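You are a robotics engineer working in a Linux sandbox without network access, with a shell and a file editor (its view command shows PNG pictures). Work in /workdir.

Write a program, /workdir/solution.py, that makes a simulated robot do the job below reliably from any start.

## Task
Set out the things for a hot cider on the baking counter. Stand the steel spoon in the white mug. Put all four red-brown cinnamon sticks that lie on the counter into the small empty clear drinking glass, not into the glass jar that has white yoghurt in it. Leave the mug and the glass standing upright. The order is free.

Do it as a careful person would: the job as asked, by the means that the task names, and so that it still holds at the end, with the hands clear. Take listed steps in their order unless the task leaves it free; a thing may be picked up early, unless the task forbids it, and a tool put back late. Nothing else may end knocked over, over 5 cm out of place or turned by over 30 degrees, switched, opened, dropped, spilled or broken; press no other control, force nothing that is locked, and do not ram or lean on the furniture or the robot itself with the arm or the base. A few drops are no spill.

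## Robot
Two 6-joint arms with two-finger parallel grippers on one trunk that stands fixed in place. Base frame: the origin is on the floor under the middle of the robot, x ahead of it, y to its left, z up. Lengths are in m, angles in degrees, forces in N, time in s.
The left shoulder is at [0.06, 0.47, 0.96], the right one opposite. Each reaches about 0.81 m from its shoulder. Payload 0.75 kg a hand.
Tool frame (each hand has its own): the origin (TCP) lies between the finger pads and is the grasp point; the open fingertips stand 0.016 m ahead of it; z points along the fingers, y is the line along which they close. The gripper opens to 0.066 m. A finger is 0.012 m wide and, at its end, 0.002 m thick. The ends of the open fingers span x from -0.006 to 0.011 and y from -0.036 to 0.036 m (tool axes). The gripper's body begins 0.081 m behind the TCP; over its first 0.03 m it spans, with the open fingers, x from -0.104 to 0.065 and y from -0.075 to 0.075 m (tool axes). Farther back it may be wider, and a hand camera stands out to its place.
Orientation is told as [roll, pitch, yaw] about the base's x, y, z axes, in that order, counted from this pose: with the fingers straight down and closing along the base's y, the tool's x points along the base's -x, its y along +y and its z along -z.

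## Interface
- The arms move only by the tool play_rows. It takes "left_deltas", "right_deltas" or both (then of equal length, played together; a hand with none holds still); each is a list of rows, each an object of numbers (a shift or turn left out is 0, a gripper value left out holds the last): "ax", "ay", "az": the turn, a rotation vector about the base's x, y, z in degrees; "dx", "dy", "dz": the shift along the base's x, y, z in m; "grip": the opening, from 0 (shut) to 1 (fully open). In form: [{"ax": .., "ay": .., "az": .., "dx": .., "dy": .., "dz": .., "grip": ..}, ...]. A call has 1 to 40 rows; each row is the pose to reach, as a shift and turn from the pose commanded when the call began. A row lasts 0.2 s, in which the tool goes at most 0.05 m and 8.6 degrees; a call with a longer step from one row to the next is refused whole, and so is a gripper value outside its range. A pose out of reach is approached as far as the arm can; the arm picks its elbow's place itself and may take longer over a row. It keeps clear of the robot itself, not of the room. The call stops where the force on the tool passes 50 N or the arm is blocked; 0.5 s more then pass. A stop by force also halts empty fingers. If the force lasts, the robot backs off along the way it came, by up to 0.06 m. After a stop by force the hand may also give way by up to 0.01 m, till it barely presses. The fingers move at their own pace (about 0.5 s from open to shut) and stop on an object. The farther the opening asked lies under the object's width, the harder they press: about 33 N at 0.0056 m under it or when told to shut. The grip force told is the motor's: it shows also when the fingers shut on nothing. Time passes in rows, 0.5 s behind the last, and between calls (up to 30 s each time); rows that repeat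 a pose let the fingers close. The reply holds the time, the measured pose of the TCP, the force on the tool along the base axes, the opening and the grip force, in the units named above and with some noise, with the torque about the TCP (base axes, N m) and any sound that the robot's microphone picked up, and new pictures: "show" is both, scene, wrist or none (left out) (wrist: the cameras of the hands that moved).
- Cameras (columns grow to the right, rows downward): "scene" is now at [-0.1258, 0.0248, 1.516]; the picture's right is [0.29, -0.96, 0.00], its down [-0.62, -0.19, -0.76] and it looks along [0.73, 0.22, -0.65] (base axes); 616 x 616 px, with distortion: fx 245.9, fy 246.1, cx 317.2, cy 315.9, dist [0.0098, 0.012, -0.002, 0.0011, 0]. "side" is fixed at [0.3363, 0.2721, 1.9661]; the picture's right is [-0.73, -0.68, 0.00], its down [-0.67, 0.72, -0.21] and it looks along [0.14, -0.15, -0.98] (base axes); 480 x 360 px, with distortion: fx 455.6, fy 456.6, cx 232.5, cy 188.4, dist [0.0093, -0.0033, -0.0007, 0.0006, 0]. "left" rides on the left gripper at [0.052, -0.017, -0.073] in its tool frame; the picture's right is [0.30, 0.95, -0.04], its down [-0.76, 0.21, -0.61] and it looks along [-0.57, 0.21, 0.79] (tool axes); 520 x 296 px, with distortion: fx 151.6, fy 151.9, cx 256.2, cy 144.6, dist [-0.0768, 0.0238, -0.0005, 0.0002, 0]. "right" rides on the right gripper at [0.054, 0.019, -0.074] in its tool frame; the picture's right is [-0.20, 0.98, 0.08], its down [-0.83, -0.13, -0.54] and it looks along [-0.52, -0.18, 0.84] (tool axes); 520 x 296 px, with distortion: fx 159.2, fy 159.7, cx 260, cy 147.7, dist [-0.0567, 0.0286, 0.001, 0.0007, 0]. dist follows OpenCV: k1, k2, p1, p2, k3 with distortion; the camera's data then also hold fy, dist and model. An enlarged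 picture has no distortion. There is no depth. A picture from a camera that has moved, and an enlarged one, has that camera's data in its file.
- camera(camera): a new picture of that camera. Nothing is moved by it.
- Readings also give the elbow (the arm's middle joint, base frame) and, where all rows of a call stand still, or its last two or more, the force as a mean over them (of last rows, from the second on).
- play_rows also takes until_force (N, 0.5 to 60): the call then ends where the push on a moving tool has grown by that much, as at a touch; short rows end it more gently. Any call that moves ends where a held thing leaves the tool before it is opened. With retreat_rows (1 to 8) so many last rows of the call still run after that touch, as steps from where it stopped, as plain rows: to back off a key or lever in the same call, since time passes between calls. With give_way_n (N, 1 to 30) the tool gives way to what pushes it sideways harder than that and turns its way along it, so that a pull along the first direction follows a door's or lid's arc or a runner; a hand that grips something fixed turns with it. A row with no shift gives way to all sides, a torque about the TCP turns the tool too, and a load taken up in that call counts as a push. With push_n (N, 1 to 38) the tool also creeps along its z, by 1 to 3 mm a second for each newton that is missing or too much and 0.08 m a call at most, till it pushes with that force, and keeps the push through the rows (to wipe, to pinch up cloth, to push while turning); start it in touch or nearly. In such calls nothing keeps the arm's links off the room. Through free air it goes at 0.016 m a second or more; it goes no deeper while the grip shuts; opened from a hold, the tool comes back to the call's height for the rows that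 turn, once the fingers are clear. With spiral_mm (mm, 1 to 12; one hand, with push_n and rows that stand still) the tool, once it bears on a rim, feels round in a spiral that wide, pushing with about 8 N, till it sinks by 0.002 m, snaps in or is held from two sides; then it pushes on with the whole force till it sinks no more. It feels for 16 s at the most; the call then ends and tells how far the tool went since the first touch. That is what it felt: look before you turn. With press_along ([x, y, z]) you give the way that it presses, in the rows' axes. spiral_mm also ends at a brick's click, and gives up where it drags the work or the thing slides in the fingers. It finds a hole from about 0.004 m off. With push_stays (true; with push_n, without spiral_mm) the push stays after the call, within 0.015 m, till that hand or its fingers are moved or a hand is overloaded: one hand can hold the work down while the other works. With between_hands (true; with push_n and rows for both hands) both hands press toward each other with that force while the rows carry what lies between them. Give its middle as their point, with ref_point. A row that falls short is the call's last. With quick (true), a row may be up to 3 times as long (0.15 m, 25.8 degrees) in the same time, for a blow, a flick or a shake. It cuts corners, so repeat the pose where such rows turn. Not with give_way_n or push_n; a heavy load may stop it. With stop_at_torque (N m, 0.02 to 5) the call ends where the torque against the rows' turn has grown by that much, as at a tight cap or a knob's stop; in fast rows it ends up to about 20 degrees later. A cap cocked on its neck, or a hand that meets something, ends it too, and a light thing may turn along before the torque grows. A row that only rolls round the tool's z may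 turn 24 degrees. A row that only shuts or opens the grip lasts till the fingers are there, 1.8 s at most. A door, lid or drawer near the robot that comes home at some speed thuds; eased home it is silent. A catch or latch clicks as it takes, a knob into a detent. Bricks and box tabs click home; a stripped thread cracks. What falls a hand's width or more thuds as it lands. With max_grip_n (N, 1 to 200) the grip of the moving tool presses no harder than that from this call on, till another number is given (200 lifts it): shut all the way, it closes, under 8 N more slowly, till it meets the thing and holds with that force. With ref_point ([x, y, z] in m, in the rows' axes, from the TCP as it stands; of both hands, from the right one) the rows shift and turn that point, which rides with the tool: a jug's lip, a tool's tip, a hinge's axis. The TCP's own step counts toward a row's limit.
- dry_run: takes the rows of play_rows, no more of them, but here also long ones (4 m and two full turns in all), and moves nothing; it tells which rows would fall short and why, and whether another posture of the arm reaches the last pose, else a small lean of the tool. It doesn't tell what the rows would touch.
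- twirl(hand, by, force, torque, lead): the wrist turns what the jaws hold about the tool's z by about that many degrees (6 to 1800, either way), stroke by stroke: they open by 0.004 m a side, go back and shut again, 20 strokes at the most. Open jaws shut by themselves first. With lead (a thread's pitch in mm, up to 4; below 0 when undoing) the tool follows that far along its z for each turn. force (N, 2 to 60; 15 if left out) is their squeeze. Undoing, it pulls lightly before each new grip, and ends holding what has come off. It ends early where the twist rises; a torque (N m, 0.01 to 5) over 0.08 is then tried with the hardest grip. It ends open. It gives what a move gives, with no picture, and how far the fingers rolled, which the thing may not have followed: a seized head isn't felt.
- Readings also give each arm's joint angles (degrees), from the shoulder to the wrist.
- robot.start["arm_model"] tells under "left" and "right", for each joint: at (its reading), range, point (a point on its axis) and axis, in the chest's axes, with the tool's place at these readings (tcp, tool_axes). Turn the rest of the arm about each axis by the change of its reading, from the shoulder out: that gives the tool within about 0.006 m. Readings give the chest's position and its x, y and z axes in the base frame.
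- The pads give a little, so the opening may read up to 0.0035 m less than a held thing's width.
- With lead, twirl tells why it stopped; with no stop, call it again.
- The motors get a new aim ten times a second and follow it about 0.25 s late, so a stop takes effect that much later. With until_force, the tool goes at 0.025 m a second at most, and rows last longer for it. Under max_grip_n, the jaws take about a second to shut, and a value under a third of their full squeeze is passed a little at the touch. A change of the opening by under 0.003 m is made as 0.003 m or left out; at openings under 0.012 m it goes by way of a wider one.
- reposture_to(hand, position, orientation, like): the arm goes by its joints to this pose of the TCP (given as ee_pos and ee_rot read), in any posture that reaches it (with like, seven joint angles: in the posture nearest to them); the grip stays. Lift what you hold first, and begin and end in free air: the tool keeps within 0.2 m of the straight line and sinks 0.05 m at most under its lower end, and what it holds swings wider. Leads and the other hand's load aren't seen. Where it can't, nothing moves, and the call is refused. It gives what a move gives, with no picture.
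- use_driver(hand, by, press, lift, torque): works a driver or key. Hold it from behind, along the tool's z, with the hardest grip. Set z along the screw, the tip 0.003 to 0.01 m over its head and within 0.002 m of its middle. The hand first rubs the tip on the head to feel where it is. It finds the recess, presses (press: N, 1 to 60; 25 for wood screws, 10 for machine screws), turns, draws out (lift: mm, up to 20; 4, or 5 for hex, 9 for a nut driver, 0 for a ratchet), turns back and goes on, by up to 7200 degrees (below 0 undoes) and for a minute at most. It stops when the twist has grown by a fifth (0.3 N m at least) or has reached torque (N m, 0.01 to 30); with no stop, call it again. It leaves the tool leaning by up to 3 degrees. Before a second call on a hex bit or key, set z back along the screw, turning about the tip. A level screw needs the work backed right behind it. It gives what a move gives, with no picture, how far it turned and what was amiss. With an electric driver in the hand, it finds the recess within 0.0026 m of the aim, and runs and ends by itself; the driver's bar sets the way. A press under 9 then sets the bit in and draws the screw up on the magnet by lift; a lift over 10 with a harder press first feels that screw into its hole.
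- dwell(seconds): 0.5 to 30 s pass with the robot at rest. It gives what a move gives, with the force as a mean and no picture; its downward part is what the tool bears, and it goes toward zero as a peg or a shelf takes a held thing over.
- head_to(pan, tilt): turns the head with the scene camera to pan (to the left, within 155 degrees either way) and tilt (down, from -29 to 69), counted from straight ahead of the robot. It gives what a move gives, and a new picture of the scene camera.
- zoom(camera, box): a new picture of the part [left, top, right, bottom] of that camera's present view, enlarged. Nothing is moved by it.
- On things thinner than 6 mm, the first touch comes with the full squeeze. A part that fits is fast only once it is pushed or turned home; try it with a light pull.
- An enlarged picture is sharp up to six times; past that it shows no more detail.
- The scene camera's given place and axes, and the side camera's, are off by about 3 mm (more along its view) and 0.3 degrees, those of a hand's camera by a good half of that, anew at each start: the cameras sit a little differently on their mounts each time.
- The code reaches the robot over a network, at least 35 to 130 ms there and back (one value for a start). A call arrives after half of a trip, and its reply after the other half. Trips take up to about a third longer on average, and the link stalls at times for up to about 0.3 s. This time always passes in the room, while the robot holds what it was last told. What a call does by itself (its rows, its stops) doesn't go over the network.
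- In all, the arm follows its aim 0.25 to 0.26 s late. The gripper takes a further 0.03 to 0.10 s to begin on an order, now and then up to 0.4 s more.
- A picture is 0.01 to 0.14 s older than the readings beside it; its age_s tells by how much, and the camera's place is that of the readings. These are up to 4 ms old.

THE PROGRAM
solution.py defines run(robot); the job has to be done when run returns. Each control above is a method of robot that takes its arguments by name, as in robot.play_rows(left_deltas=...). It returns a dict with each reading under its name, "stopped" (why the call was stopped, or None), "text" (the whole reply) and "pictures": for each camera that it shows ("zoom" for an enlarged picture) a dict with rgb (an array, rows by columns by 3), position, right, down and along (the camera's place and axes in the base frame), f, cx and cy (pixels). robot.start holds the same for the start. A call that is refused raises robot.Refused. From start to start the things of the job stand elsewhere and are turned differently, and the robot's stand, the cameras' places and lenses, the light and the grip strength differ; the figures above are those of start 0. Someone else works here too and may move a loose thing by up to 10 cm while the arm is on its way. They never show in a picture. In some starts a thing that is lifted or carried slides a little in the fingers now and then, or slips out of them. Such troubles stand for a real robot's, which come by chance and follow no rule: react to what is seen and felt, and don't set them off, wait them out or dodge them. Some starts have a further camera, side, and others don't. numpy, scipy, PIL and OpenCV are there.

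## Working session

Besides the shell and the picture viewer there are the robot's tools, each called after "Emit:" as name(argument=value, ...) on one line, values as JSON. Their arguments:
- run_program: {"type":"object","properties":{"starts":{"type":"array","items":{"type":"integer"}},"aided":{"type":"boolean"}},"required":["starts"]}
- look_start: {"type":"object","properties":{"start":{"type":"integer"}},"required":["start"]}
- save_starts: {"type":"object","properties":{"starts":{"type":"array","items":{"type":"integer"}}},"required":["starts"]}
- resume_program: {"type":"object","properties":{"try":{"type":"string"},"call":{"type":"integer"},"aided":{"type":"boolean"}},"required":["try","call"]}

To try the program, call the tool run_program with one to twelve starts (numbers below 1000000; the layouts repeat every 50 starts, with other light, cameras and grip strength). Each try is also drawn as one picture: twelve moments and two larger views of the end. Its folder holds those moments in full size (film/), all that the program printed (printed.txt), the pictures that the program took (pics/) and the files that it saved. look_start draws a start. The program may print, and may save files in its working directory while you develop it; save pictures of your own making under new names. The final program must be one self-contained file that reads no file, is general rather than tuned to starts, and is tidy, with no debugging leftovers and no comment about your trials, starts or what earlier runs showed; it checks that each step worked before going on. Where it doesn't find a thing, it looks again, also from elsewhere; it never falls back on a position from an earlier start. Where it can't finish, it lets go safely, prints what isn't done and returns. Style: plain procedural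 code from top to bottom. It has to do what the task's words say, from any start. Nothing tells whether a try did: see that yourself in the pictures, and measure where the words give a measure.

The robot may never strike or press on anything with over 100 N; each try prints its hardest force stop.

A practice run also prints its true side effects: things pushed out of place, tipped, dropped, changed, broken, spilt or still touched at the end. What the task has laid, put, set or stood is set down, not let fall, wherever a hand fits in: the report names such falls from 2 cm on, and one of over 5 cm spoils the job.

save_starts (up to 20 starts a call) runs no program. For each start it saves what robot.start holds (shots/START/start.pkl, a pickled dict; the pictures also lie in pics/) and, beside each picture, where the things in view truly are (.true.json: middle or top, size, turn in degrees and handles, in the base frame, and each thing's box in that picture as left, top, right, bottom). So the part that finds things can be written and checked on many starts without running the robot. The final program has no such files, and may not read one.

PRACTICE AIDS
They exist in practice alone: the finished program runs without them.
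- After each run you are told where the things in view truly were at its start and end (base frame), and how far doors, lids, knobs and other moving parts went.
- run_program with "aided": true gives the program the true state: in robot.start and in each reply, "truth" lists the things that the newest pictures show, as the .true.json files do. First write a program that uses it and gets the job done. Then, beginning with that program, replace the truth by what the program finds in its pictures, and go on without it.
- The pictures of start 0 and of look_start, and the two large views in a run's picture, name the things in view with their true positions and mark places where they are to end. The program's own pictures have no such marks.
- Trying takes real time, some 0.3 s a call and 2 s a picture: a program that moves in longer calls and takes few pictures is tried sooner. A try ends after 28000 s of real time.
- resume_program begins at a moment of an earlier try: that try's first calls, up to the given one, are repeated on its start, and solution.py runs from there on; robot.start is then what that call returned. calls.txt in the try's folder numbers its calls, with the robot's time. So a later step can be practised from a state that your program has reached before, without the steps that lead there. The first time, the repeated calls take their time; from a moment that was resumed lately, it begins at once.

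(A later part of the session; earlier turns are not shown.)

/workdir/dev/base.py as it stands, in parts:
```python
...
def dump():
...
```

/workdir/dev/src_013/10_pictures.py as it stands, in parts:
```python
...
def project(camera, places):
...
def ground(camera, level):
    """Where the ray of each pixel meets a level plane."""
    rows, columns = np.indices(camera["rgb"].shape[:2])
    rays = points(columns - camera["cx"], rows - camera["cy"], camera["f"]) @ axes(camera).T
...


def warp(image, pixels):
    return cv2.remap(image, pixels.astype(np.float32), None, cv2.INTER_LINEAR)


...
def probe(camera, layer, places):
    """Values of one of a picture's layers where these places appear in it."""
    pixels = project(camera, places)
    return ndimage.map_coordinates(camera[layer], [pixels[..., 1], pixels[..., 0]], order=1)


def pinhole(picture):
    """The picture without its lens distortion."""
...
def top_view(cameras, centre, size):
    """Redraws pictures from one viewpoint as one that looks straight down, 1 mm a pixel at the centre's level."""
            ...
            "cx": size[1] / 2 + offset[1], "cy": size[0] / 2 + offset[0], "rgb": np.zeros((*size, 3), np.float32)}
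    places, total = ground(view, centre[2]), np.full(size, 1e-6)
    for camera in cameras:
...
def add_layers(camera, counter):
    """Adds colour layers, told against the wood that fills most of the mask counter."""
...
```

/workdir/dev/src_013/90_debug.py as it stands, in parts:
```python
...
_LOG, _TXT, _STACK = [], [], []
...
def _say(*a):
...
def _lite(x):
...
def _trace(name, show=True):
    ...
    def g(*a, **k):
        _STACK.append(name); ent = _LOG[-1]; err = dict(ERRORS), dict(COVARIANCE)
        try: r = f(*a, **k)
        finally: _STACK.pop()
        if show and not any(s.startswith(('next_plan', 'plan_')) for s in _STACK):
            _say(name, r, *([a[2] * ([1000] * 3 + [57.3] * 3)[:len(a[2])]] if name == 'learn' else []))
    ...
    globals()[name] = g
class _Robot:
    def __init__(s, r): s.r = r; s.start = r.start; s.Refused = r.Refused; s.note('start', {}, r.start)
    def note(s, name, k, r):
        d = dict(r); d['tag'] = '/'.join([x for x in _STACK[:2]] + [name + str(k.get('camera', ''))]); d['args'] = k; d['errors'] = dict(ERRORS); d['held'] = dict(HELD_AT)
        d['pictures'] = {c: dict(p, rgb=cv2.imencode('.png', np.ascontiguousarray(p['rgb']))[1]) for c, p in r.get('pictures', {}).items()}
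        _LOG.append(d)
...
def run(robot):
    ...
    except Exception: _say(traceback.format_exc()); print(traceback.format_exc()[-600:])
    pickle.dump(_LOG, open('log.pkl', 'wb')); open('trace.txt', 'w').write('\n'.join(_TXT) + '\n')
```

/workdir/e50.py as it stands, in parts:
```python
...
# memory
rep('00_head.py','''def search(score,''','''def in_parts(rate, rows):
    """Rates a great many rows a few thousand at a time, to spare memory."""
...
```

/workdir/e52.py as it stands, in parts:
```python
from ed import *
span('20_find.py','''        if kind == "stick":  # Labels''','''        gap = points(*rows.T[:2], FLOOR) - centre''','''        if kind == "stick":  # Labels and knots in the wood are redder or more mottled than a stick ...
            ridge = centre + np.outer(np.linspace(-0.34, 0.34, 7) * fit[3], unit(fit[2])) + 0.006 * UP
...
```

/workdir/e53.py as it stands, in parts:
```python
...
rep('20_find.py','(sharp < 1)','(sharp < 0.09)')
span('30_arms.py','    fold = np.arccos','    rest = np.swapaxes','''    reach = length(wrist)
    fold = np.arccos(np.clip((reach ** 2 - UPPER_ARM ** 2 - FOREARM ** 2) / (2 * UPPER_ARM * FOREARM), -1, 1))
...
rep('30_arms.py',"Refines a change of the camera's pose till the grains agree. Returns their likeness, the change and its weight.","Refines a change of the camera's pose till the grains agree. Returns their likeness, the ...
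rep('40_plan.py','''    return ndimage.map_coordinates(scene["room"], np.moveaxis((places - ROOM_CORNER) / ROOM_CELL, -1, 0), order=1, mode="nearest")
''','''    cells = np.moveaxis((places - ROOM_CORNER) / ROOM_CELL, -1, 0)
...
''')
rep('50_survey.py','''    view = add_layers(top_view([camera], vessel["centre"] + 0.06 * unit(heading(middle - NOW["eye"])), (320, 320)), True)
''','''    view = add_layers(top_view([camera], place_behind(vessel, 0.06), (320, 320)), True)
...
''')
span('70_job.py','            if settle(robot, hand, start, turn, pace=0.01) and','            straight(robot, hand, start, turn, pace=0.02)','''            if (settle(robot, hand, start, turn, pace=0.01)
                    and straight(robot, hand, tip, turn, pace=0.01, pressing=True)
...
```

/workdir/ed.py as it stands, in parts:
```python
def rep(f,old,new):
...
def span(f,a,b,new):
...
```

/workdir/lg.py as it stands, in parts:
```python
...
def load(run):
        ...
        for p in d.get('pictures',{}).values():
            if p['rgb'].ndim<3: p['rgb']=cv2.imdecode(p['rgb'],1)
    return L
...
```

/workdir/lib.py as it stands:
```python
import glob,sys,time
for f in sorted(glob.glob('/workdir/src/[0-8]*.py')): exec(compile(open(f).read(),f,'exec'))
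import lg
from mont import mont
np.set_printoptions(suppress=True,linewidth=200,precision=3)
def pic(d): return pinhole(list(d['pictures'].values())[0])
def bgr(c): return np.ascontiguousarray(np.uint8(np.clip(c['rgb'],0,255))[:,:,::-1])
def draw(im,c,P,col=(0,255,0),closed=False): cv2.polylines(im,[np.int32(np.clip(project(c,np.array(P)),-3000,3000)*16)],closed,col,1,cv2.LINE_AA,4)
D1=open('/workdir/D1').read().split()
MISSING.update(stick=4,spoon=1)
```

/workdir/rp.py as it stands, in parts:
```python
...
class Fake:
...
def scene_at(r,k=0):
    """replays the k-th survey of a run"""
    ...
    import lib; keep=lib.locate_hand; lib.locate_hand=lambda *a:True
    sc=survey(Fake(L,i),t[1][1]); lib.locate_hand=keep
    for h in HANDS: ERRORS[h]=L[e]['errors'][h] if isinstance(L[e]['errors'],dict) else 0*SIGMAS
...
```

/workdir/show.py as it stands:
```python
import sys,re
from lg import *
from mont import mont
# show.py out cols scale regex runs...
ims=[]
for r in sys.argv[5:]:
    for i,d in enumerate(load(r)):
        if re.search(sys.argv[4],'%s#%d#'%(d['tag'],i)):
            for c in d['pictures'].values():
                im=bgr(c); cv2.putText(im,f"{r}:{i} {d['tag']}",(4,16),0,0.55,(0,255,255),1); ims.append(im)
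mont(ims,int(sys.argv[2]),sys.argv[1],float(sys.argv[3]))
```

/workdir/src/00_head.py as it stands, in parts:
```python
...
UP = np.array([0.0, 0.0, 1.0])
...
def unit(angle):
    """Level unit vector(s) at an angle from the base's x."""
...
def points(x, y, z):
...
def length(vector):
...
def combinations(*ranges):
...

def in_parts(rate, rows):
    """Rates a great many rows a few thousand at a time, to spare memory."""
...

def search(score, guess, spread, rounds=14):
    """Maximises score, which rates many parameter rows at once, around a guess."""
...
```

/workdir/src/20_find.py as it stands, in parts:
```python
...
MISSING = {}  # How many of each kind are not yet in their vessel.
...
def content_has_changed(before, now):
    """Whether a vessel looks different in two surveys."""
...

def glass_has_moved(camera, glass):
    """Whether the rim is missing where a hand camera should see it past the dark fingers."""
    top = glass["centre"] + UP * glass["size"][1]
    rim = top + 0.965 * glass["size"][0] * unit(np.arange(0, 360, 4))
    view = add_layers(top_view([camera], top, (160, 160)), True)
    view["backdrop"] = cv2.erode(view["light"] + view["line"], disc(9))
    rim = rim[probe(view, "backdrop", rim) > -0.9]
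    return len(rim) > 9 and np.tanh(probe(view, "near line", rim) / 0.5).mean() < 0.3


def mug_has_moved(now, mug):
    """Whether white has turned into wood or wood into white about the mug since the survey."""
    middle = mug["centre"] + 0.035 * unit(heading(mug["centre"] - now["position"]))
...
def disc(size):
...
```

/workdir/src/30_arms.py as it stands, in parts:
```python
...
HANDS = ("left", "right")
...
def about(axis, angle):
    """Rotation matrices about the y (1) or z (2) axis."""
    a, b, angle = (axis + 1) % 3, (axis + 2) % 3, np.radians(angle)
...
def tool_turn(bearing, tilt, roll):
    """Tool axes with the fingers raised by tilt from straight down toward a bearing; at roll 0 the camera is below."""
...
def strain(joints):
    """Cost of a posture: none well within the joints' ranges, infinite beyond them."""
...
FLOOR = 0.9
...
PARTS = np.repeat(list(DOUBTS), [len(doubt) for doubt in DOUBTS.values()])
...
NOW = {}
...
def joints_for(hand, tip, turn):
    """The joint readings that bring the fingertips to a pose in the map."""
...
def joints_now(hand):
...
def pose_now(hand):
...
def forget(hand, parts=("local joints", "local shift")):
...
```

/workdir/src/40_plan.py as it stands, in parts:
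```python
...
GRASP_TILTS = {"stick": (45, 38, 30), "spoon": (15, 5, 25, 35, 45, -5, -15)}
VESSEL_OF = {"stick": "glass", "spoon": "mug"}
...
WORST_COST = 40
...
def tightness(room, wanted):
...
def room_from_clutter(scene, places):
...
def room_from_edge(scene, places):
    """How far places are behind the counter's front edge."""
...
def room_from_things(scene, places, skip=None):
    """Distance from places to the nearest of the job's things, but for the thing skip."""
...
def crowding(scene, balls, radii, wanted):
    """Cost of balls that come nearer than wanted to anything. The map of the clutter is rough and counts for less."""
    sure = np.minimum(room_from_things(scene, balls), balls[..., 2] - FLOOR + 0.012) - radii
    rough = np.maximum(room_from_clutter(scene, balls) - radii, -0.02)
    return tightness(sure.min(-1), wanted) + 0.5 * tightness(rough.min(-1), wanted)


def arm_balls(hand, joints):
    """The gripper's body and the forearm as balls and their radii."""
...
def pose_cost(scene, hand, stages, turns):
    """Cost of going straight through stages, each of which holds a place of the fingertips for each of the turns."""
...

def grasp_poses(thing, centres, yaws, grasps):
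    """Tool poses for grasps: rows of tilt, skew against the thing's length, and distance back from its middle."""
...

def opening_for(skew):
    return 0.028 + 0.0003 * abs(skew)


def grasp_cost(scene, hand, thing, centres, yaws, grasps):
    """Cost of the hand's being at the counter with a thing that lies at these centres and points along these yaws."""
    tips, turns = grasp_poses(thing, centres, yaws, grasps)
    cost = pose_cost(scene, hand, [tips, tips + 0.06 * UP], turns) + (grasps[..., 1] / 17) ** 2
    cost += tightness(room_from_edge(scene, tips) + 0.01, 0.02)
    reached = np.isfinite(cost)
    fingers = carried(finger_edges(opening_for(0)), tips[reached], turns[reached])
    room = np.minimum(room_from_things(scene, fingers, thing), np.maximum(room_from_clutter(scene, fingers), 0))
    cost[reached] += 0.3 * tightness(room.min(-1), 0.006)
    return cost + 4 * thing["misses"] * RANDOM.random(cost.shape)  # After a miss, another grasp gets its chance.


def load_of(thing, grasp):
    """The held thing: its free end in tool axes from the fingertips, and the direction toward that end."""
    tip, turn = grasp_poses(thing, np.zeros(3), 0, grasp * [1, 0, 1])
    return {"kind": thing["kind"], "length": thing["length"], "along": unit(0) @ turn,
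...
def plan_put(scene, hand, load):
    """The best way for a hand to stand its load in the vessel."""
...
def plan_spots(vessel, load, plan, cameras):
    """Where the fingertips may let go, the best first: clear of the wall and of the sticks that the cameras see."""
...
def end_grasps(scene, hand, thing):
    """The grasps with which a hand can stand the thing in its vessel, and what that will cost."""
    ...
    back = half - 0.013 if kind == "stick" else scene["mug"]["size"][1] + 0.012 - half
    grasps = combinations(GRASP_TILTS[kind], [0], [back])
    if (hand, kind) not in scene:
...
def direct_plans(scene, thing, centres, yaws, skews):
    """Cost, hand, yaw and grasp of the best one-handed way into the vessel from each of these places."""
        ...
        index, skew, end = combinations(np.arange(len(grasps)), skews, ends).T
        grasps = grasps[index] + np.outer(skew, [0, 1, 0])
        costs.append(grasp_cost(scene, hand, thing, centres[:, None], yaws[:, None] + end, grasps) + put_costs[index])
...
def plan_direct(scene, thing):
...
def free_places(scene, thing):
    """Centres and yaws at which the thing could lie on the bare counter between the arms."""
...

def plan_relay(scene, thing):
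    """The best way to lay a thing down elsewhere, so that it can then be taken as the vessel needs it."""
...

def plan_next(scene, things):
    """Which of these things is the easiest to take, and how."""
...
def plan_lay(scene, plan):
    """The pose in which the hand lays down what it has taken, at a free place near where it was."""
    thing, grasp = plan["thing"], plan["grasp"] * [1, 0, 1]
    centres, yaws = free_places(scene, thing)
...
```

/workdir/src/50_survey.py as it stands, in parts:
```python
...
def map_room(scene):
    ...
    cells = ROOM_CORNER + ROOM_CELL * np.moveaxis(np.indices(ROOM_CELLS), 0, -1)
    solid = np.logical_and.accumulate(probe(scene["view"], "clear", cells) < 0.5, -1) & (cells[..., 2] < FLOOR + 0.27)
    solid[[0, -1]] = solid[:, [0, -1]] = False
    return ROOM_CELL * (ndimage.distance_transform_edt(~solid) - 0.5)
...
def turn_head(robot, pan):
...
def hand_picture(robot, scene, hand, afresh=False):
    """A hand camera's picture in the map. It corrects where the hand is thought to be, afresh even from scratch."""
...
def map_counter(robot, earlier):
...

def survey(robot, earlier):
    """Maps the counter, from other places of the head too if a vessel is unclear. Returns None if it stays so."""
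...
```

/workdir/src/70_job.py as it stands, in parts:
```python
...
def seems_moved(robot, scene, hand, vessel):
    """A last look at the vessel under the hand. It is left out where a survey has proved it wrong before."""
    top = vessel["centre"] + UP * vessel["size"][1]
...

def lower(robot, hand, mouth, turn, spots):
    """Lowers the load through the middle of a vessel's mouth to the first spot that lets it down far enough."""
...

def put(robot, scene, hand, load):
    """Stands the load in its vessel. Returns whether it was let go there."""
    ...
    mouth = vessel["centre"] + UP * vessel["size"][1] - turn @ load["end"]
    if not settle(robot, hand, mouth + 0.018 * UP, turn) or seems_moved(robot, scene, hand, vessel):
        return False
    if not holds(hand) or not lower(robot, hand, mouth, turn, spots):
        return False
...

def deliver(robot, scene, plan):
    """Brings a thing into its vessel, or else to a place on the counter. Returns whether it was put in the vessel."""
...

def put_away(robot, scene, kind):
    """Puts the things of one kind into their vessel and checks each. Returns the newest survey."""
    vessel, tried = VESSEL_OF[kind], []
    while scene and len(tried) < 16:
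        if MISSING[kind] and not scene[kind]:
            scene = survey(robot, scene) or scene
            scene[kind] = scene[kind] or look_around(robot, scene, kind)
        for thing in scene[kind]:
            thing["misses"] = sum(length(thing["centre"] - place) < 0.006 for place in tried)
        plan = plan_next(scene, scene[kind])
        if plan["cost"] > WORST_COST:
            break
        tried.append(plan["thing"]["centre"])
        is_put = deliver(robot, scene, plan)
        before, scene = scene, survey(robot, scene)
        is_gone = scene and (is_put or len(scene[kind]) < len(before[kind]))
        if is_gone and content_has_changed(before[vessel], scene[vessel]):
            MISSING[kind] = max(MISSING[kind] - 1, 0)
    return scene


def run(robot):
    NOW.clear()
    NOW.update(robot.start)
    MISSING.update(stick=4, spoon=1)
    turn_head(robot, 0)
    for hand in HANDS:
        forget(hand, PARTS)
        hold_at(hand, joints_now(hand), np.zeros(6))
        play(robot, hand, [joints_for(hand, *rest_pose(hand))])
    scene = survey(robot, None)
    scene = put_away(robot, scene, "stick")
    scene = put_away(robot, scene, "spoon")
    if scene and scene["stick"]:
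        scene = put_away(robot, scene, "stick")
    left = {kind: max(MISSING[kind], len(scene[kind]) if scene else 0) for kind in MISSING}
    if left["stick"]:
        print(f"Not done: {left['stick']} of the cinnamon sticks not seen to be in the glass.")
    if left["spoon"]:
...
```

View /workdir/runs/017_start28/film.png

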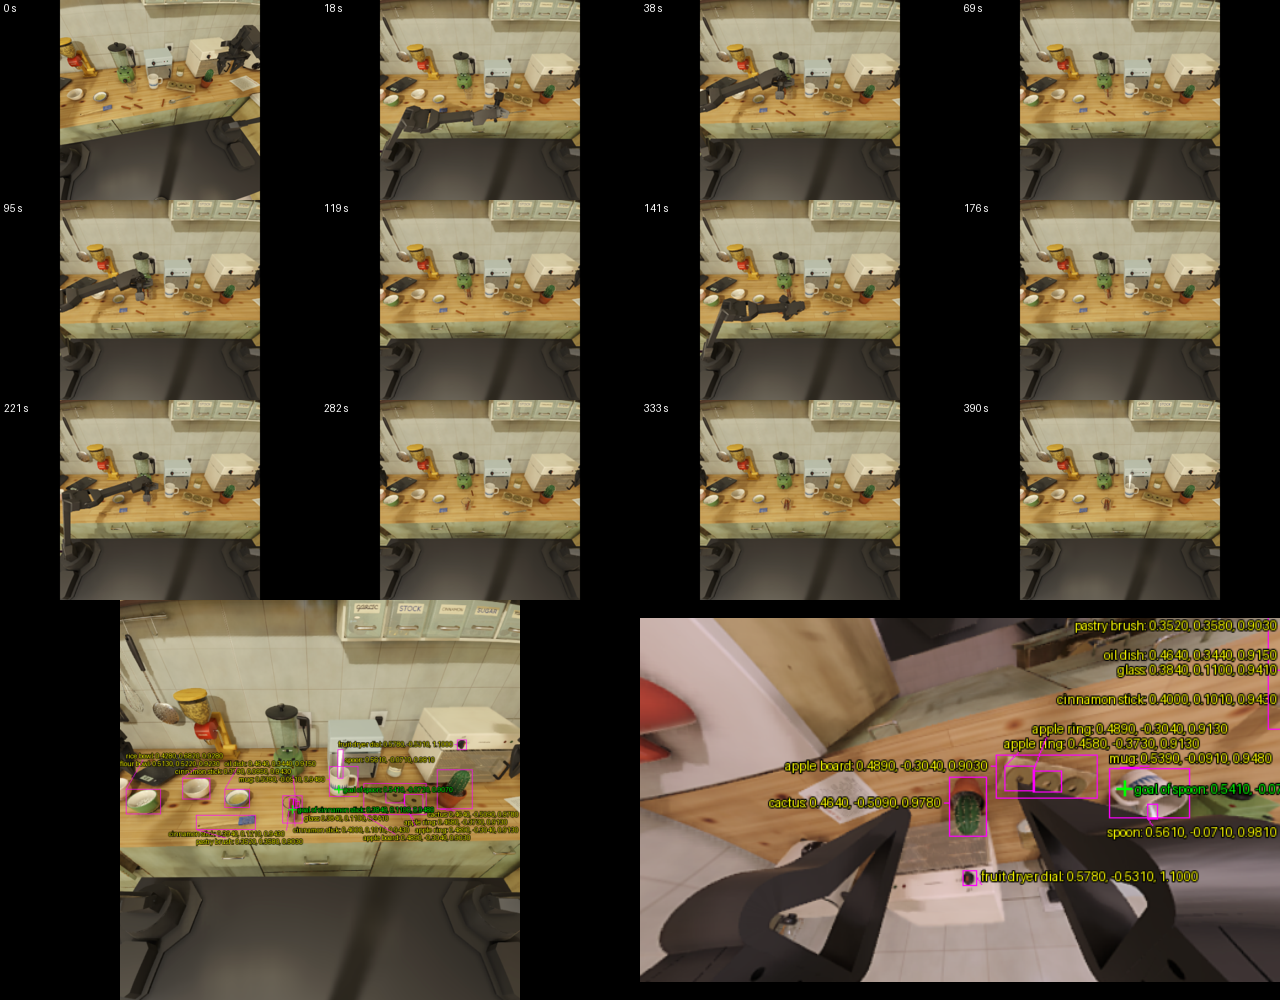

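```bash
cd /workdir && python3 show.py v/a.png 3 0.8 '#(13[4-9]|14[0-9]|16[0-9]|17[0-3])#' 17.28; python3 rd.py 17.28 135 175 | cut -c1-200; sed -n 136,150p runs/017_start28/calls.txt | tr '\n' ';'
```

```text
135 put/look_into_glass/zoomleft
136 put/settle n5 tip [ 518 104 1065] lag [0. 0. 0.] gap 9.6 gf 14 F [-17 18 -11]
137 put/seems_moved/cameraleft
138 put/seems_moved/zoomleft
139 put/straight n3 tip [ 518 104 1043] lag [0. 0. 0.] gap 9.6 gf 14 F [ 18 -19 7]
140 put/settle n3 tip [ 504 96 1040] lag [0. 0. 0.] gap 9.6 gf 15 F [ 16 -16 7]
141 put/settle n4 tip [ 502 96 1030] lag [0. 0. 0.] gap 9.6 gf 15 F [-8 11 -1]
142 put/settle n4 tip [ 503 96 1034] lag [0. 0. 0.] gap 9.4 gf 15 F [ 1 1 -8]
143 put/straight n10 tip [504 95 990] lag [ 1. -1. 1.] gap 9.6 gf 14 F [ 3 -3 8]
144 put/release n3 tip [504 95 990] lag [ 1. -1. 1.] gap 15.4 gf 0 F [-4 4 -2]
145 put/release n4 tip [ 503 93 1019] lag [0. 0. 0.] gap 15.4 gf 0 F [-4 4 -9]
146 put/release n2 tip [ 520 106 1022] lag [0. 0. 0.] gap 66.0 gf 0 F [-16 15 -5]
147 put/release n3 tip [ 520 106 1023] lag [ 0. -1. 1.] gap 66.0 gf 0 F [-15 16 -7]
148 put/release/cameraleft
149 put/release/zoomleft
150 go_to_rest/travel n40 tip [ 260 469 1223] lag [-261. 363. 200.] gap 66.0 gf 0 F [ 8 -1 12]
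151 go_to_rest/travel n2 tip [ 259 470 1211] lag [0. 0. 0.] gap 66.0 gf 0 F [ 8 0 12]
152 go_to_rest/set_fingers n3 tip [ 259 470 1211] lag [ 0. 0. -0.] gap 66.0 gf 0 F [ 6 0 11]
153 survey/zoomscene
154 survey/zoomscene
155 survey/zoomscene
156 survey/look_at_vessel/zoomscene
157 survey/look_at_vessel/zoomscene
158 survey/cameraleft
159 survey/cameraright
160 take/travel n32 tip [531 75 961] lag [0. 0. 0.] gap 36.2 gf 0 F [-20 25 -8]
161 take/cameraleft
162 take/settle n2 tip [532 72 951] lag [0. 0. 0.] gap 36.2 gf 0 F [ 22 -26 6]
163 take/settle n1 tip [532 72 950] lag [0. 0. 0.] gap 36.2 gf 0 F [ 18 -19 7]
164 take/settle n1 tip [532 71 949] lag [0. 0. 0.] gap 36.2 gf 0 F [-17 20 5]
165 take/cameraleft
166 take/settle n2 tip [529 71 916] lag [0. 0. 0.] gap 36.2 gf 0 F [ 17 -21 3]
167 take/settle n1 tip [530 74 910] lag [0. 0. 0.] gap 36.2 gf 0 F [ 22 -27 1]
168 take/settle n1 tip [532 73 920] lag [0. 0. 0.] gap 36.2 gf 0 F [-1 3 -9]
169 take/touch_down n5 tip [530 71 905] lag [-1. -1. 5.] gap 36.0 gf 0 F [-10 11 7]
170 take/straight n1 tip [530 70 913] lag [-1. -2. 8.] gap 36.2 gf 0 F [-15 20 -5]
171 take/set_fingers n3 tip [529 69 909] lag [-2. -3. 5.] gap 0.0 gf 26 F [ 15 -18 3]
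172 take/set_fingers n3 tip [529 69 908] lag [-2. -3. 3.] gap 35.0 gf 0 F [ 10 -12 2]
173 take/straight n3 tip [529 70 928] lag [0. 0. 0.] gap 35.0 gf 0 F [-6 6 -7]
174 take/straight n3 tip [531 74 957] lag [0. 0. 0.] gap 35.0 gf 0 F [-21 25 -5]
175 go_to_rest/travel n31 tip [ 262 472 1215] lag [0. 0. 0.] gap 35.0 gf 0 F [ 8 -1 13]
136 212.2 s play_rows;137 212.3 s camera;138 212.8 s zoom;139 214.0 s play_rows;140 215.1 s play_rows;141 216.6 s play_rows;142 218.0 s play_rows;143 220.5 s play_rows;144 222.7 s play_rows;145 224.1 s play_rows;146 225.2 s play_rows;147 226.3 s play_rows;148 226.4 s camera;149 226.9 s zoom;150 235.6 s play_rows;
```

View /workdir/v/a.png

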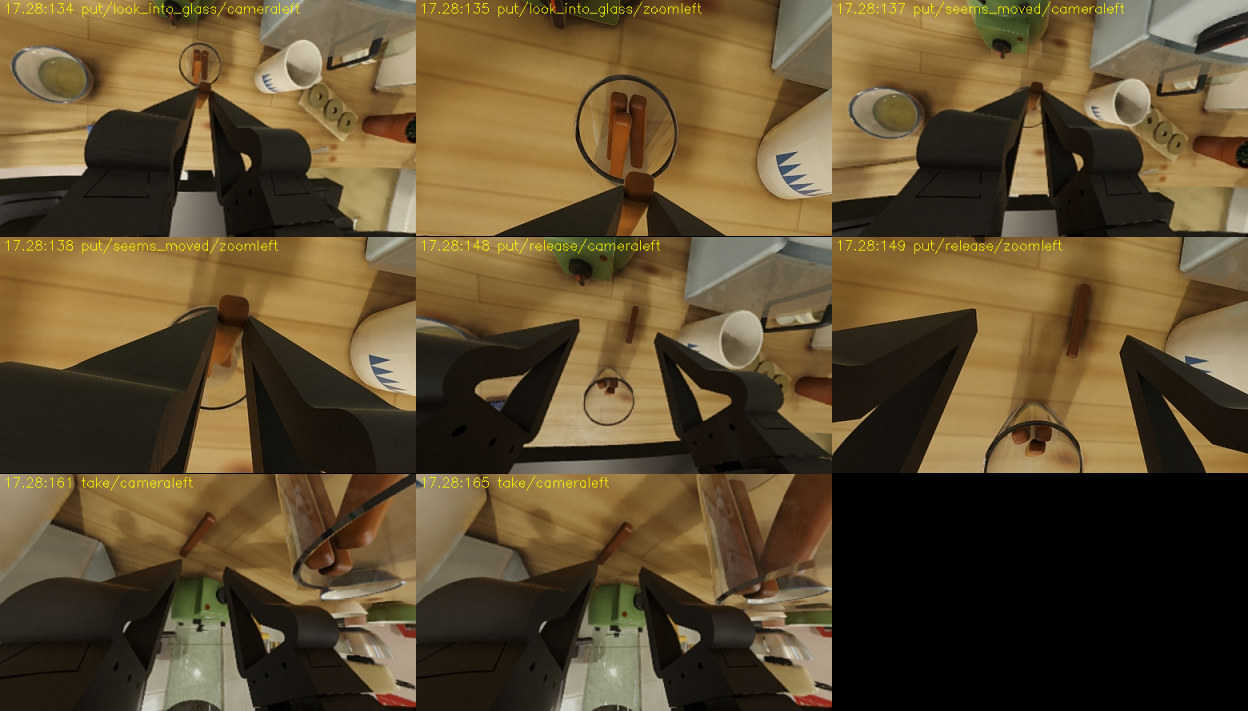

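```bash
cd /workdir && cat > t45.py <<'EOF'
from rp import *
import lib
def parts(sc,hand,th,end,grasp):
    tip,turn=grasp_poses(th,th['centre'],th['yaw']+end,grasp)
    J=np.array([joints_for(hand,t,turn) for t in (tip,tip+0.06*UP)])
    if not np.isfinite(strain(J).max()): return None
    balls,radii=arm_balls(hand,J)
    a=room_from_things(sc,balls)-radii; b=room_from_clutter(sc,balls)-radii
    return 'strain %.1f sure %d (ball %d) floor %d rough %d (ball %d)'%(strain(J).max(),a.min()*1000,a.min(0).argmin(),(balls[...,2]-FLOOR-radii).min()*1000,b.min()*1000,b.min(0).argmin()),J[0].round()
if __name__=='__main__':
    r,k=sys.argv[1],int(sys.argv[2])
    sc,L=scene_at(r,k); th=sc['stick'][0]
    print(th['centre'],th['yaw'],sc['glass']['centre'],sc['mug']['centre'])
    for p in (plan_direct(sc,th),plan_relay(sc,th)):
        print(round(p['cost'],1),p['hand'],p['end'],p['grasp'],parts(sc,p['hand'],th,p['end'],p['grasp']))
    for hand in HANDS:
        R=[]
        for end in(0,180):
            g=combinations(np.arange(-60,61,6),np.arange(-42,43,7),[-0.02,0,0.02])
            c=grasp_cost(sc,hand,th,th['centre'],th['yaw']+end,g)
            for i in np.argsort(c)[:3]:
                if np.isfinite(c[i]): print(hand,end,g[i],round(c[i],1),parts(sc,hand,th,end,g[i]))
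    v=sc['view']; im=bgr(v); im[v['clear']<0.5]//=2; im[abs(v['behind'])<0.0005]=(0,0,255)
    cv2.imwrite('v/a.png',im[50:700,250:1150])
EOF
python3 t45.py 17.23 4; cp v/a.png v/b.png; python3 t45.py 17.28 4; python3 -c "
import cv2,numpy as np
cv2.imwrite('v/a.png',cv2.resize(np.hstack([cv2.imread('v/a.png'),cv2.imread('v/b.png')]),None,fx=0.75,fy=0.75,interpolation=cv2.INTER_AREA))"
```

```text
[ 0.538 -0.216  0.9  ] 58.58096066655876 [ 0.636 -0.101  0.9  ] [ 0.584 -0.278  0.9  ]
32.7 right 0 [45.    12.     0.021] ('strain 0.0 sure -11 (ball 10) floor 21 rough 74 (ball 20)', array([ 13.,  22., 100.,  54.,  46., -95.]))
28.1 right 180 [ 0. 28.  0.] ('strain 0.1 sure -8 (ball 11) floor 49 rough 153 (ball 16)', array([ 29.,  40.,  56.,  -2.,  83., 121.]))
right 0 [ 0.    7.   -0.02] 17.8 ('strain 1.6 sure -9 (ball 5) floor 49 rough 124 (ball 16)', array([ 30.,  46.,  47.,  -2.,  87., -37.]))
right 0 [-18.  42.   0.] 18.4 ('strain 2.2 sure -1 (ball 14) floor 42 rough 151 (ball 0)', array([ 35.,  48.,  45., -19.,  95., -67.]))
right 0 [ 0.   14.   -0.02] 19.7 ('strain 1.6 sure -11 (ball 14) floor 49 rough 132 (ball 16)', array([ 30.,  46.,  47.,  -2.,  87., -44.]))
right 180 [ 0.   14.    0.02] 12.3 ('strain 1.6 sure -1 (ball 11) floor 49 rough 157 (ball 15)', array([ 30.,  46.,  47.,  -2.,  87., 136.]))
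right 180 [0.   7.   0.02] 14.4 ('strain 1.6 sure -5 (ball 11) floor 49 rough 154 (ball 15)', array([ 30.,  46.,  47.,  -2.,  87., 143.]))
right 180 [ 0.   21.    0.02] 14.9 ('strain 1.6 sure -4 (ball 16) floor 49 rough 156 (ball 9)', array([ 30.,  46.,  47.,  -2.,  87., 129.]))
[0.555 0.071 0.9  ] -3.485405353385049 [0.438 0.102 0.9  ] [ 0.544 -0.071  0.9  ]
23.2 left 0 [30.    24.     0.024] ('strain 2.6 sure -9 (ball 8) floor 37 rough 68 (ball 16)', array([-50.,  50.,  43.,  28.,  78., -74.]))
29.9 left 0 [ 26. -15.   0.] ('strain 0.1 sure -19 (ball 14) floor 39 rough 47 (ball 16)', array([-42.,  43.,  55.,  11.,  58., -28.]))
left 0 [ 24.   -42.    -0.02] 11.5 ('strain 1.7 sure 14 (ball 5) floor 41 rough 14 (ball 4)', array([-37.,  48.,  46.,  -5.,  63.,  10.]))
left 0 [ 24.   -35.    -0.02] 11.6 ('strain 1.5 sure 6 (ball 14) floor 41 rough 23 (ball 4)', array([-38.,  47.,  46.,  -1.,  62.,   1.]))
left 0 [ 30.   -35.    -0.02] 11.9 ('strain 0.0 sure 2 (ball 14) floor 37 rough 31 (ball 4)', array([-38.,  42.,  58.,  -2.,  50.,   1.]))
left 180 [-30.   -42.     0.02] 12.6 ('strain 0.9 sure 7 (ball 4) floor 34 rough 18 (ball 5)', array([ -36.,   42.,   58.,   -7.,   50., -168.]))
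left 180 [-42.    14.     0.02] 14.5 ('strain 0.5 sure -6 (ball 16) floor 9 rough 75 (ball 14)', array([-49.,  50.,  50.,  39.,  63., 108.]))
left 180 [-24.    14.    -0.02] 14.8 ('strain 2.1 sure -4 (ball 16) floor 38 rough 75 (ball 14)', array([-47.,  49.,  44.,  20.,  75., 119.]))
right 0 [60.   42.    0.02] 25.9 ('strain 1.9 sure -12 (ball 5) floor -6 rough 138 (ball 10)', array([ 53.,  46.,  66., -55.,  14.,  58.]))
right 0 [60.   35.   -0.02] 27.3 ('strain 0.4 sure -17 (ball 5) floor -6 rough 106 (ball 11)', array([ 52.,  53.,  52., -48.,  23.,  53.]))
right 0 [48.   42.    0.02] 27.6 ('strain 0.2 sure -16 (ball 4) floor 16 rough 113 (ball 16)', array([ 52.,  50.,  52., -19.,  32.,  22.]))
right 180 [-54.    35.     0.02] 27.6 ('strain 0.9 sure -17 (ball 4) floor -22 rough 101 (ball 12)', array([  51.,   56.,   44.,  -31.,   31., -144.]))
right 180 [-48.    42.    -0.02] 27.7 ('strain 0.3 sure -16 (ball 5) floor -6 rough 126 (ball 15)', array([  52.,   50.,   52.,  -19.,   31., -158.]))
right 180 [-54.  42.   0.] 28.8 ('strain 0.4 sure -17 (ball 4) floor -22 rough 119 (ball 13)', array([  51.,   51.,   54.,  -25.,   23., -152.]))
```

View /workdir/v/a.png

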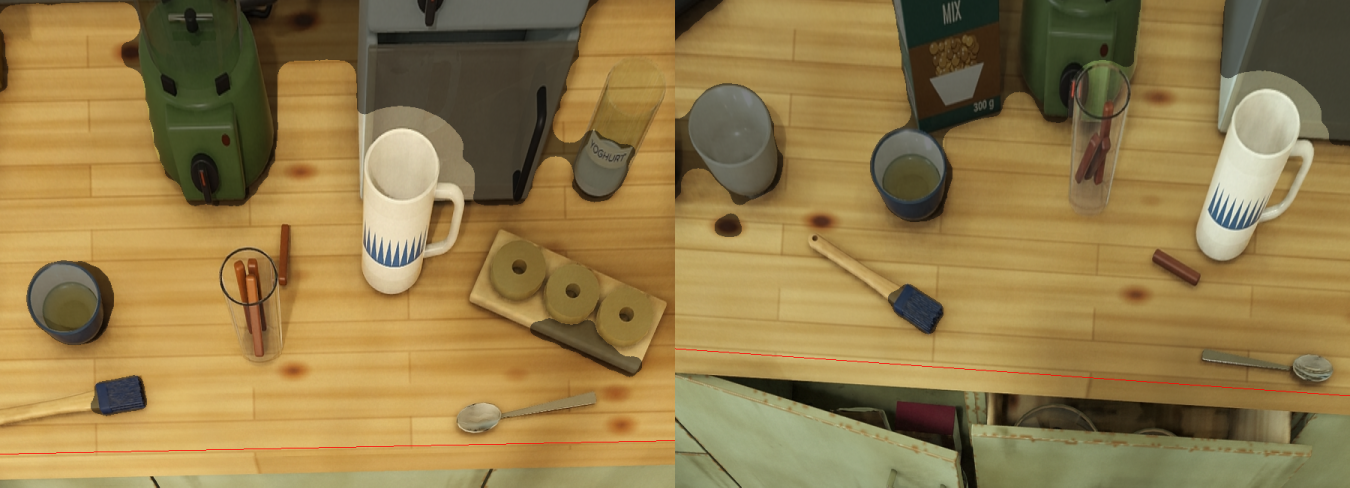

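```bash
cd /workdir && cat > e54.py <<'EOF'
from ed import *
rep('30_arms.py','"""Rotation matrices about the y (1) or z (2) axis."""','"""Rotation matrices about the x (0), y (1) or z (2) axis."""')
rep('40_plan.py','''    sure = np.minimum(room_from_things(scene, balls), balls[..., 2] - FLOOR + 0.012) - radii
    rough = np.maximum(room_from_clutter(scene, balls) - radii, -0.02)
    return tightness(sure.min(-1), wanted) + 0.5 * tightness(rough.min(-1), wanted)
''','''    sure = (np.minimum(room_from_things(scene, balls), balls[..., 2] - FLOOR + 0.012) - radii).min(-1)
    rough = np.maximum(room_from_clutter(scene, balls) - radii, -0.02).min(-1)
    return tightness(sure, wanted) + tightness(sure, 0.012) + 0.5 * tightness(rough, wanted)
''')
span('40_plan.py','def grasp_poses(','def grasp_cost(','''def opening_for(skew):
    return 0.028 + 0.0003 * abs(skew)


def grasp_poses(centres, yaws, grasps):
    """Tool poses for grasps: rows of tilt, skew against the thing's length, way back from its middle, and side lean."""
    tilt, skew, back, lean = np.moveaxis(grasps, -1, 0)
    height = np.sin(np.radians(tilt)) * np.where(tilt > 0, 0.009, -0.003)
    height = height + abs(np.sin(np.radians(lean))) * (opening_for(skew) / 2 + 0.002)
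    tips = centres - unit(yaws) * back[..., None] + UP * height[..., None]
    return tips, about(2, yaws + skew) @ about(0, lean) @ tool_turn(0, tilt, 0)


def squared(grasp):
    """A grasp as it is once the closing fingers have turned the thing to lie flat between them."""
    return grasp * [1, 0, 1, 0]


''')
import re
for f in ('40_plan.py','70_job.py'):
    s=open('src/'+f).read(); s=re.sub(r'grasp_poses\((thing|seen), ','grasp_poses(',s); open('src/'+f,'w').write(s)
rep('40_plan.py','''    cost = pose_cost(scene, hand, [tips, tips + 0.06 * UP], turns) + (grasps[..., 1] / 17) ** 2
    cost += tightness(room_from_edge(scene, tips) + 0.01, 0.02)
''','''    cost = pose_cost(scene, hand, [tips, tips + 0.06 * UP], turns) + tightness(room_from_edge(scene, tips) + 0.01, 0.02)
    cost += (grasps[..., 1] / 17) ** 2 + (grasps[..., 3] * opening_for(grasps[..., 1]) / 0.3) ** 2
''')
rep('40_plan.py','np.zeros(3), 0, grasp * [1, 0, 1])','np.zeros(3), 0, squared(grasp))')
rep('40_plan.py','combinations(GRASP_TILTS[kind], [0], [back])','combinations(GRASP_TILTS[kind], [0], [back], [0])')
rep('40_plan.py','np.outer(skew, [0, 1, 0])','np.outer(skew, [0, 1, 0, 0])')
rep('40_plan.py','plan["grasp"] * [1, 0, 1]','squared(plan["grasp"])')
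span('40_plan.py','def plan_relay(','def plan_next(','''def relay_grasps(kind, end, tilt):
    """The grasps that will do to lay a thing down elsewhere. The spoon is taken near its point of balance."""
    if kind == "stick":
        return combinations([tilt], np.arange(-36, 37, 12), (0, -0.02, 0.02), np.arange(-21, 22, 7))
    return combinations([tilt], (0, -10, 10), [0.015 if end else -0.015], [0])


def plan_relay(scene, thing):
    """The best way to lay a thing down elsewhere, so that it can then be taken as the vessel needs it."""
    centres, yaws = free_places(scene, thing)
    onward = np.array([plan[0] for plan in direct_plans(scene, thing, centres, yaws, (0,))])
    handy = np.argsort(onward)[:400]
    centres, yaws, onward = centres[handy], yaws[handy], onward[handy] + 2 * length(centres[handy] - thing["centre"])
    best = {"cost": np.inf}
    for hand in HANDS:
        for end, tilt in combinations((0, 180), (0, -13, 13, -26, 26, -42, 42)):
            grasps = relay_grasps(thing["kind"], end, tilt)
            taking = grasp_cost(scene, hand, thing, thing["centre"], thing["yaw"] + end, grasps)
            taking += 3 + 30 * abs(grasps[:, 2]) + (tilt / (90 if thing["kind"] == "stick" else 25)) ** 2
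            if taking.min() < best["cost"]:
                grasp = grasps[taking.argmin()]
                cost = taking.min() + onward + grasp_cost(scene, hand, thing, centres, yaws + end, squared(grasp))
                if cost.min() < best["cost"]:
                    best = {"cost": cost.min(), "thing": thing, "hand": hand, "end": end, "grasp": grasp,
                            "lay": grasp_poses(centres[cost.argmin()], yaws[cost.argmin()] + end, squared(grasp))}
    return best


''')
# looks while lowering
span('20_find.py','def glass_has_moved(','def mug_has_moved(','''def glass_has_moved(camera, glass):
    """Whether the rim is missing about where a hand camera should see it past the dark fingers."""
    top, steps = glass["centre"] + UP * glass["size"][1], (0, -0.002, 0.002, -0.004, 0.004, -0.006, 0.006)
    rims = top + combinations(steps, steps, [0])[:, None] + 0.965 * glass["size"][0] * unit(np.arange(0, 360, 4))
    view = add_layers(top_view([camera], top, (160, 160)), True)
    view["backdrop"] = cv2.erode(view["light"] + view["line"], disc(9))
    seen = probe(view, "backdrop", rims) > -0.9
    scores = (np.tanh(probe(view, "near line", rims) / 0.5) * seen).sum(-1) / np.maximum(seen.sum(-1), 10)
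    return seen[0].sum() > 9 and scores.max() < 0.33


''')
rep('70_job.py','"""A last look at the vessel under the hand.','"""A look at the vessel under the hand.')
span('70_job.py','def lower(','def put(','''def lower(robot, scene, hand, vessel, mouth, turn, spots):
    """Lowers the load through the middle of the vessel's mouth to the first spot that lets it down far enough."""
    if not settle(robot, hand, mouth + 0.018 * UP, turn) or seems_moved(robot, scene, hand, vessel):
        return False
    if not holds(hand) or not straight(robot, hand, mouth - 0.006 * UP, turn, pace=0.01):
        return False
    for tip in spots:
        start = points(*tip[:2], mouth[2] - 0.011)
        if not settle(robot, hand, start, turn, pace=0.01) or seems_moved(robot, scene, hand, vessel):
            return False
        if straight(robot, hand, tip, turn, pace=0.01, pressing=True) and length(pose_now(hand)[0] - tip) < 0.012:
            return not seems_moved(robot, scene, hand, vessel)
        straight(robot, hand, start, turn, pace=0.02)
    return False


''')
span('70_job.py','    if not settle(robot, hand, mouth + 0.018 * UP, turn) or seems_moved(robot, scene, hand, vessel):\n        return False\n    if not holds(hand) or not lower','def deliver(','''    if lower(robot, scene, hand, vessel, mouth, turn, spots):
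        release(robot, scene, hand, vessel, turn)
        return True
    straight(robot, hand, points(*pose_now(hand)[0][:2], mouth[2] + 0.03), turn, pace=0.02)
    return False


''')
EOF
python3 e54.py; ./mk.sh; awk 'length>120{print FILENAME": "FNR": "$0}' src/[0-8]*.py; sed -i "s/grasp_poses(th,/grasp_poses(/; s/\[-0.02,0,0.02\])/[-0.02,0,0.02],[0])/; s/for i in np.argsort(c)\[:3\]/for i in []/" t45.py t42.py;  python3 t45.py 17.23 4; python3 t45.py 17.28 4
cat > t46.py <<'EOF'
from lib import *; import json,resource,tracemalloc,lib
from PIL import Image
def rss(): return resource.getrusage(0).ru_maxrss//1000
def P(n,k='zoom'):
    f='runs/013_start61/pics/%03d_%s'%(n,k); d=json.load(open(f+'.json')); d['rgb']=np.array(Image.open(f+'.png').convert('RGB')); return d
class R:
    def __init__(s,n): s.n=n
    def zoom(s,**k): s.n+=1; return {'pictures':{'zoom':P(s.n-1)}}
print('base',rss()); tracemalloc.start(); M={}
def w(n):
    f=getattr(lib,n)
    def g(*a,**k):
        c=tracemalloc.get_traced_memory()[0]; tracemalloc.reset_peak(); t=time.time(); r=f(*a,**k); c2,p=tracemalloc.get_traced_memory()
        M[n]=max(M.get(n,(0,)),(int((p-c)/1e6),int(c/1e6),int(c2/1e6),round(time.time()-t,2))); return r
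    setattr(lib,n,g)
for n in 'top_view add_layers find_front bare_counter find_vessel find_flat map_room measure_glass plan_direct plan_relay plan_lay plan_spots'.split(): w(n)
sc=None
for n in(104,104):
    NOW['scene camera']=pinhole(P(109,'scene')); NOW['eye']=np.array(P(n)['position'])
    sc=map_counter(R(n),sc)
for th in (sc['stick'][0],sc['spoon'][0]):
    th['misses']=0; p=lib.plan_direct(sc,th); p=lib.plan_relay(sc,th); lib.plan_lay(sc,p)
th=sc['stick'][0]; g,_=end_grasps(sc,'left',th); load=load_of(th,g[0]); lib.plan_spots(sc['glass'],load,plan_put(sc,'left',load),[dict(sc['view'],glass=sc['glass']['centre'])])
for k,v in M.items(): print(k,v)
print({k:(v.dtype.name,v.nbytes//1000000) for k,v in sc['view'].items() if np.size(v)>1000},rss())
EOF
python3 t46.py
```

```text
1394 solution.py
[ 0.538 -0.216  0.9  ] 58.58096066655876 [ 0.636 -0.101  0.9  ] [ 0.584 -0.278  0.9  ]
66.2 right 0 [45.    12.     0.021  0.   ] ('strain 0.0 sure -11 (ball 10) floor 21 rough 74 (ball 20)', array([ 13.,  22., 100.,  54.,  46., -95.]))
15.9 right 180 [13.   36.    0.02  7.  ] ('strain 1.4 sure 11 (ball 10) floor 45 rough 146 (ball 9)', array([ 35.,  45.,  48., -17.,  87., 121.]))
[0.555 0.071 0.9  ] -3.485405353385049 [0.438 0.102 0.9  ] [ 0.544 -0.071  0.9  ]
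52.0 left 0 [30.    24.     0.024  0.   ] ('strain 2.6 sure -9 (ball 8) floor 37 rough 68 (ball 16)', array([-50.,  50.,  43.,  28.,  78., -74.]))
14.6 left 0 [ 26.   -36.    -0.02  -7.  ] ('strain 0.7 sure 12 (ball 14) floor 38 rough 17 (ball 4)', array([-35.,  46.,  50., -11.,  59.,   6.]))
base 84
top_view (147, 77, 90, 0.37)
add_layers (64, 118, 150, 0.03)
find_front (113, 149, 157, 0.15)
bare_counter (26, 157, 159, 0.03)
find_vessel (107, 164, 164, 0.73)
measure_glass (6, 97, 99, 0.01)
find_flat (107, 167, 167, 2.22)
map_room (53, 165, 174, 0.17)
plan_direct (3, 72, 72, 1.05)
plan_relay (11, 72, 72, 1.08)
plan_lay (4, 72, 72, 0.08)
plan_spots (40, 72, 81, 0.06)
{'rgb': ('float32', 13), 'light': ('float32', 4), 'red': ('float32', 4), 'pale': ('float32', 4), 'white': ('float32', 4), 'line': ('float32', 4), 'near line': ('float32', 4), 'wood': ('float32', 4), 'behind': ('float64', 8), 'bare': ('float32', 4), 'clear': ('float32', 4)} 384
```

```bash
cd /workdir && cat > e55.py <<'EOF'
from ed import *
span('00_head.py','def in_parts(','def search(','''def in_parts(work, rows, size=2000):
    """Works through a great many rows a part at a time, to spare memory."""
    return np.concatenate([work(part) for part in np.array_split(rows, 1 + len(rows) // size)])


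''')
span('10_pictures.py','    rows, columns = np.indices','\n\ndef warp','''    rows, columns, _ = np.indices(camera["rgb"].shape, sparse=True)
    rays = np.float32((rows - camera["cy"]) * camera["down"] + camera["f"] * camera["along"])
    rays = rays + np.float32((columns - camera["cx"]) * camera["right"])
    rays *= np.float32(level - camera["position"][2]) / np.minimum(rays[..., 2:], -1e-3)
    return np.float32(camera["position"]) + rays
''')
rep('10_pictures.py','''        pixels = project(camera, places)
        weight = np.clip(np.minimum(pixels, np.array(camera["rgb"].shape[1::-1]) - 1 - pixels).min(-1), 0, 50)
''','''        pixels = in_parts(lambda part: np.float32(project(camera, part)), places, 100)
        weight = np.clip(np.minimum(pixels, np.float32(camera["rgb"].shape[1::-1]) - 1 - pixels).min(-1), 0, 50)
''')
rep('10_pictures.py','np.full(size, 1e-6)','np.full(size, 1e-6, np.float32)')
rep('50_survey.py','''    solid = np.logical_and.accumulate(probe(scene["view"], "clear", cells) < 0.5, -1) & (cells[..., 2] < FLOOR + 0.27)
''','''    hidden = in_parts(lambda part: probe(scene["view"], "clear", part) < 0.5, cells, 10)
    solid = np.logical_and.accumulate(hidden, -1) & (cells[..., 2] < FLOOR + 0.27)
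''')
span('50_survey.py','def survey(robot',None,'''def survey(robot, scene):
    """Maps the scene anew, from other places of the head too if a vessel is unclear. Empties it if that stays so."""
    earlier = {kind: scene[kind] for kind in ("glass", "mug") if scene}
    scene.clear()
    for least, next_pan in ((0.54, 25), (0.54, -25), (0.54, 0), (0.44, 0)):
        scene.update(map_counter(robot, earlier))
        if min(certainty(scene["glass"], earlier), certainty(scene["mug"], earlier)) > least:
            for hand in HANDS:
                forget(hand)
                hand_picture(robot, scene, hand, afresh=True)
            return
        scene.clear()
        turn_head(robot, next_pan)
    print("The glass or the mug is not to be seen standing on the counter.")
''')
span('70_job.py','def put_away(','    left = {kind','''def put_away(robot, scene, kind):
    """Puts the things of one kind into their vessel and checks each in a new survey."""
    vessel, tried = VESSEL_OF[kind], []
    while scene and len(tried) < 16:
        if MISSING[kind] and not scene[kind]:
            survey(robot, scene)
            if not scene:
                return
            scene[kind] = scene[kind] or look_around(robot, scene, kind)
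        for thing in scene[kind]:
            thing["misses"] = sum(length(thing["centre"] - place) < 0.006 for place in tried)
        plan = plan_next(scene, scene[kind])
        if plan["cost"] > WORST_COST:
            return
        tried.append(plan["thing"]["centre"])
        vessel_before, count_before = scene[vessel], len(scene[kind])
        is_put = deliver(robot, scene, plan)
        survey(robot, scene)
        if scene and (is_put or len(scene[kind]) < count_before) and content_has_changed(vessel_before, scene[vessel]):
            MISSING[kind] = max(MISSING[kind] - 1, 0)


def run(robot):
    NOW.clear()
    NOW.update(robot.start)
    MISSING.update(stick=4, spoon=1)
    turn_head(robot, 0)
    for hand in HANDS:
        forget(hand, PARTS)
        hold_at(hand, joints_now(hand), np.zeros(6))
        play(robot, hand, [joints_for(hand, *rest_pose(hand))])
    scene = {}
    survey(robot, scene)
    put_away(robot, scene, "stick")
    put_away(robot, scene, "spoon")
    if scene and scene["stick"]:
        put_away(robot, scene, "stick")
''')
rep('70_job.py','len(scene[kind]) if scene else 0)','len(scene.get(kind, [])))')
rep('90_debug.py','''        _STACK.append(name); ent''','''        a0 = (None, _lite(a[1]) or None) if name == 'survey' else a
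        _STACK.append(name); ent''')
rep('90_debug.py','''        if show and not any(''','''        if name == 'survey': r, a = a[1], a0
        if show and not any(''')
rep('90_debug.py','''cv2.imencode('.png', np.ascontiguousarray(p['rgb']))[1])''','''_store(cv2.imencode('.png', np.ascontiguousarray(p['rgb']))[1]))''')
rep('90_debug.py','''class _Robot:''','''def _store(b):
    with open('pics.bin', 'ab') as f: at = f.tell(); f.write(b.tobytes())
    return at, len(b)
class _Robot:''')
rep('90_debug.py','''    pickle.dump(_LOG''','''    import resource; _say('RSS', resource.getrusage(0).ru_maxrss // 1000)
    pickle.dump(_LOG''')
s=open('lg.py').read().replace("            if p['rgb'].ndim<3","            if isinstance(p['rgb'],tuple): p['rgb']=np.fromfile(run+'/pics.bin',np.uint8,p['rgb'][1],offset=p['rgb'][0])\n            if p['rgb'].ndim<3"); open('lg.py','w').write(s)
s=open('rp.py').read().replace("sc=survey(Fake(L,i),t[1][1]);","sc=dict(t[1][1] or {}); survey(Fake(L,i),sc);"); open('rp.py','w').write(s)
EOF
python3 e55.py; ./mk.sh; awk 'length>120{print FILENAME": "FNR": "$0}' src/[0-8]*.py; sed -i 's/sc=map_counter(R(n),sc)/sc=sc and {k:sc[k] for k in("glass","mug")}; sc=map_counter(R(n),sc)/' t46.py; python3 t46.py; df -h /workdir | tail -1; du -sh runs
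```

```text
1407 solution.py
base 84
top_view (62, 10, 23, 0.27)
add_layers (64, 38, 69, 0.04)
find_front (37, 68, 77, 0.12)
bare_counter (26, 77, 78, 0.03)
find_vessel (26, 84, 84, 0.76)
measure_glass (6, 84, 85, 0.01)
find_flat (26, 86, 86, 2.27)
map_room (46, 85, 94, 0.16)
plan_direct (3, 72, 72, 1.04)
plan_relay (11, 72, 72, 1.13)
plan_lay (4, 72, 72, 0.07)
plan_spots (40, 72, 81, 0.07)
{'rgb': ('float32', 13), 'light': ('float32', 4), 'red': ('float32', 4), 'pale': ('float32', 4), 'white': ('float32', 4), 'line': ('float32', 4), 'near line': ('float32', 4), 'wood': ('float32', 4), 'behind': ('float64', 8), 'bare': ('float32', 4), 'clear': ('float32', 4)} 246
/dev/vda        252G  7.4G   74G  10% /
5.5G	runs
```

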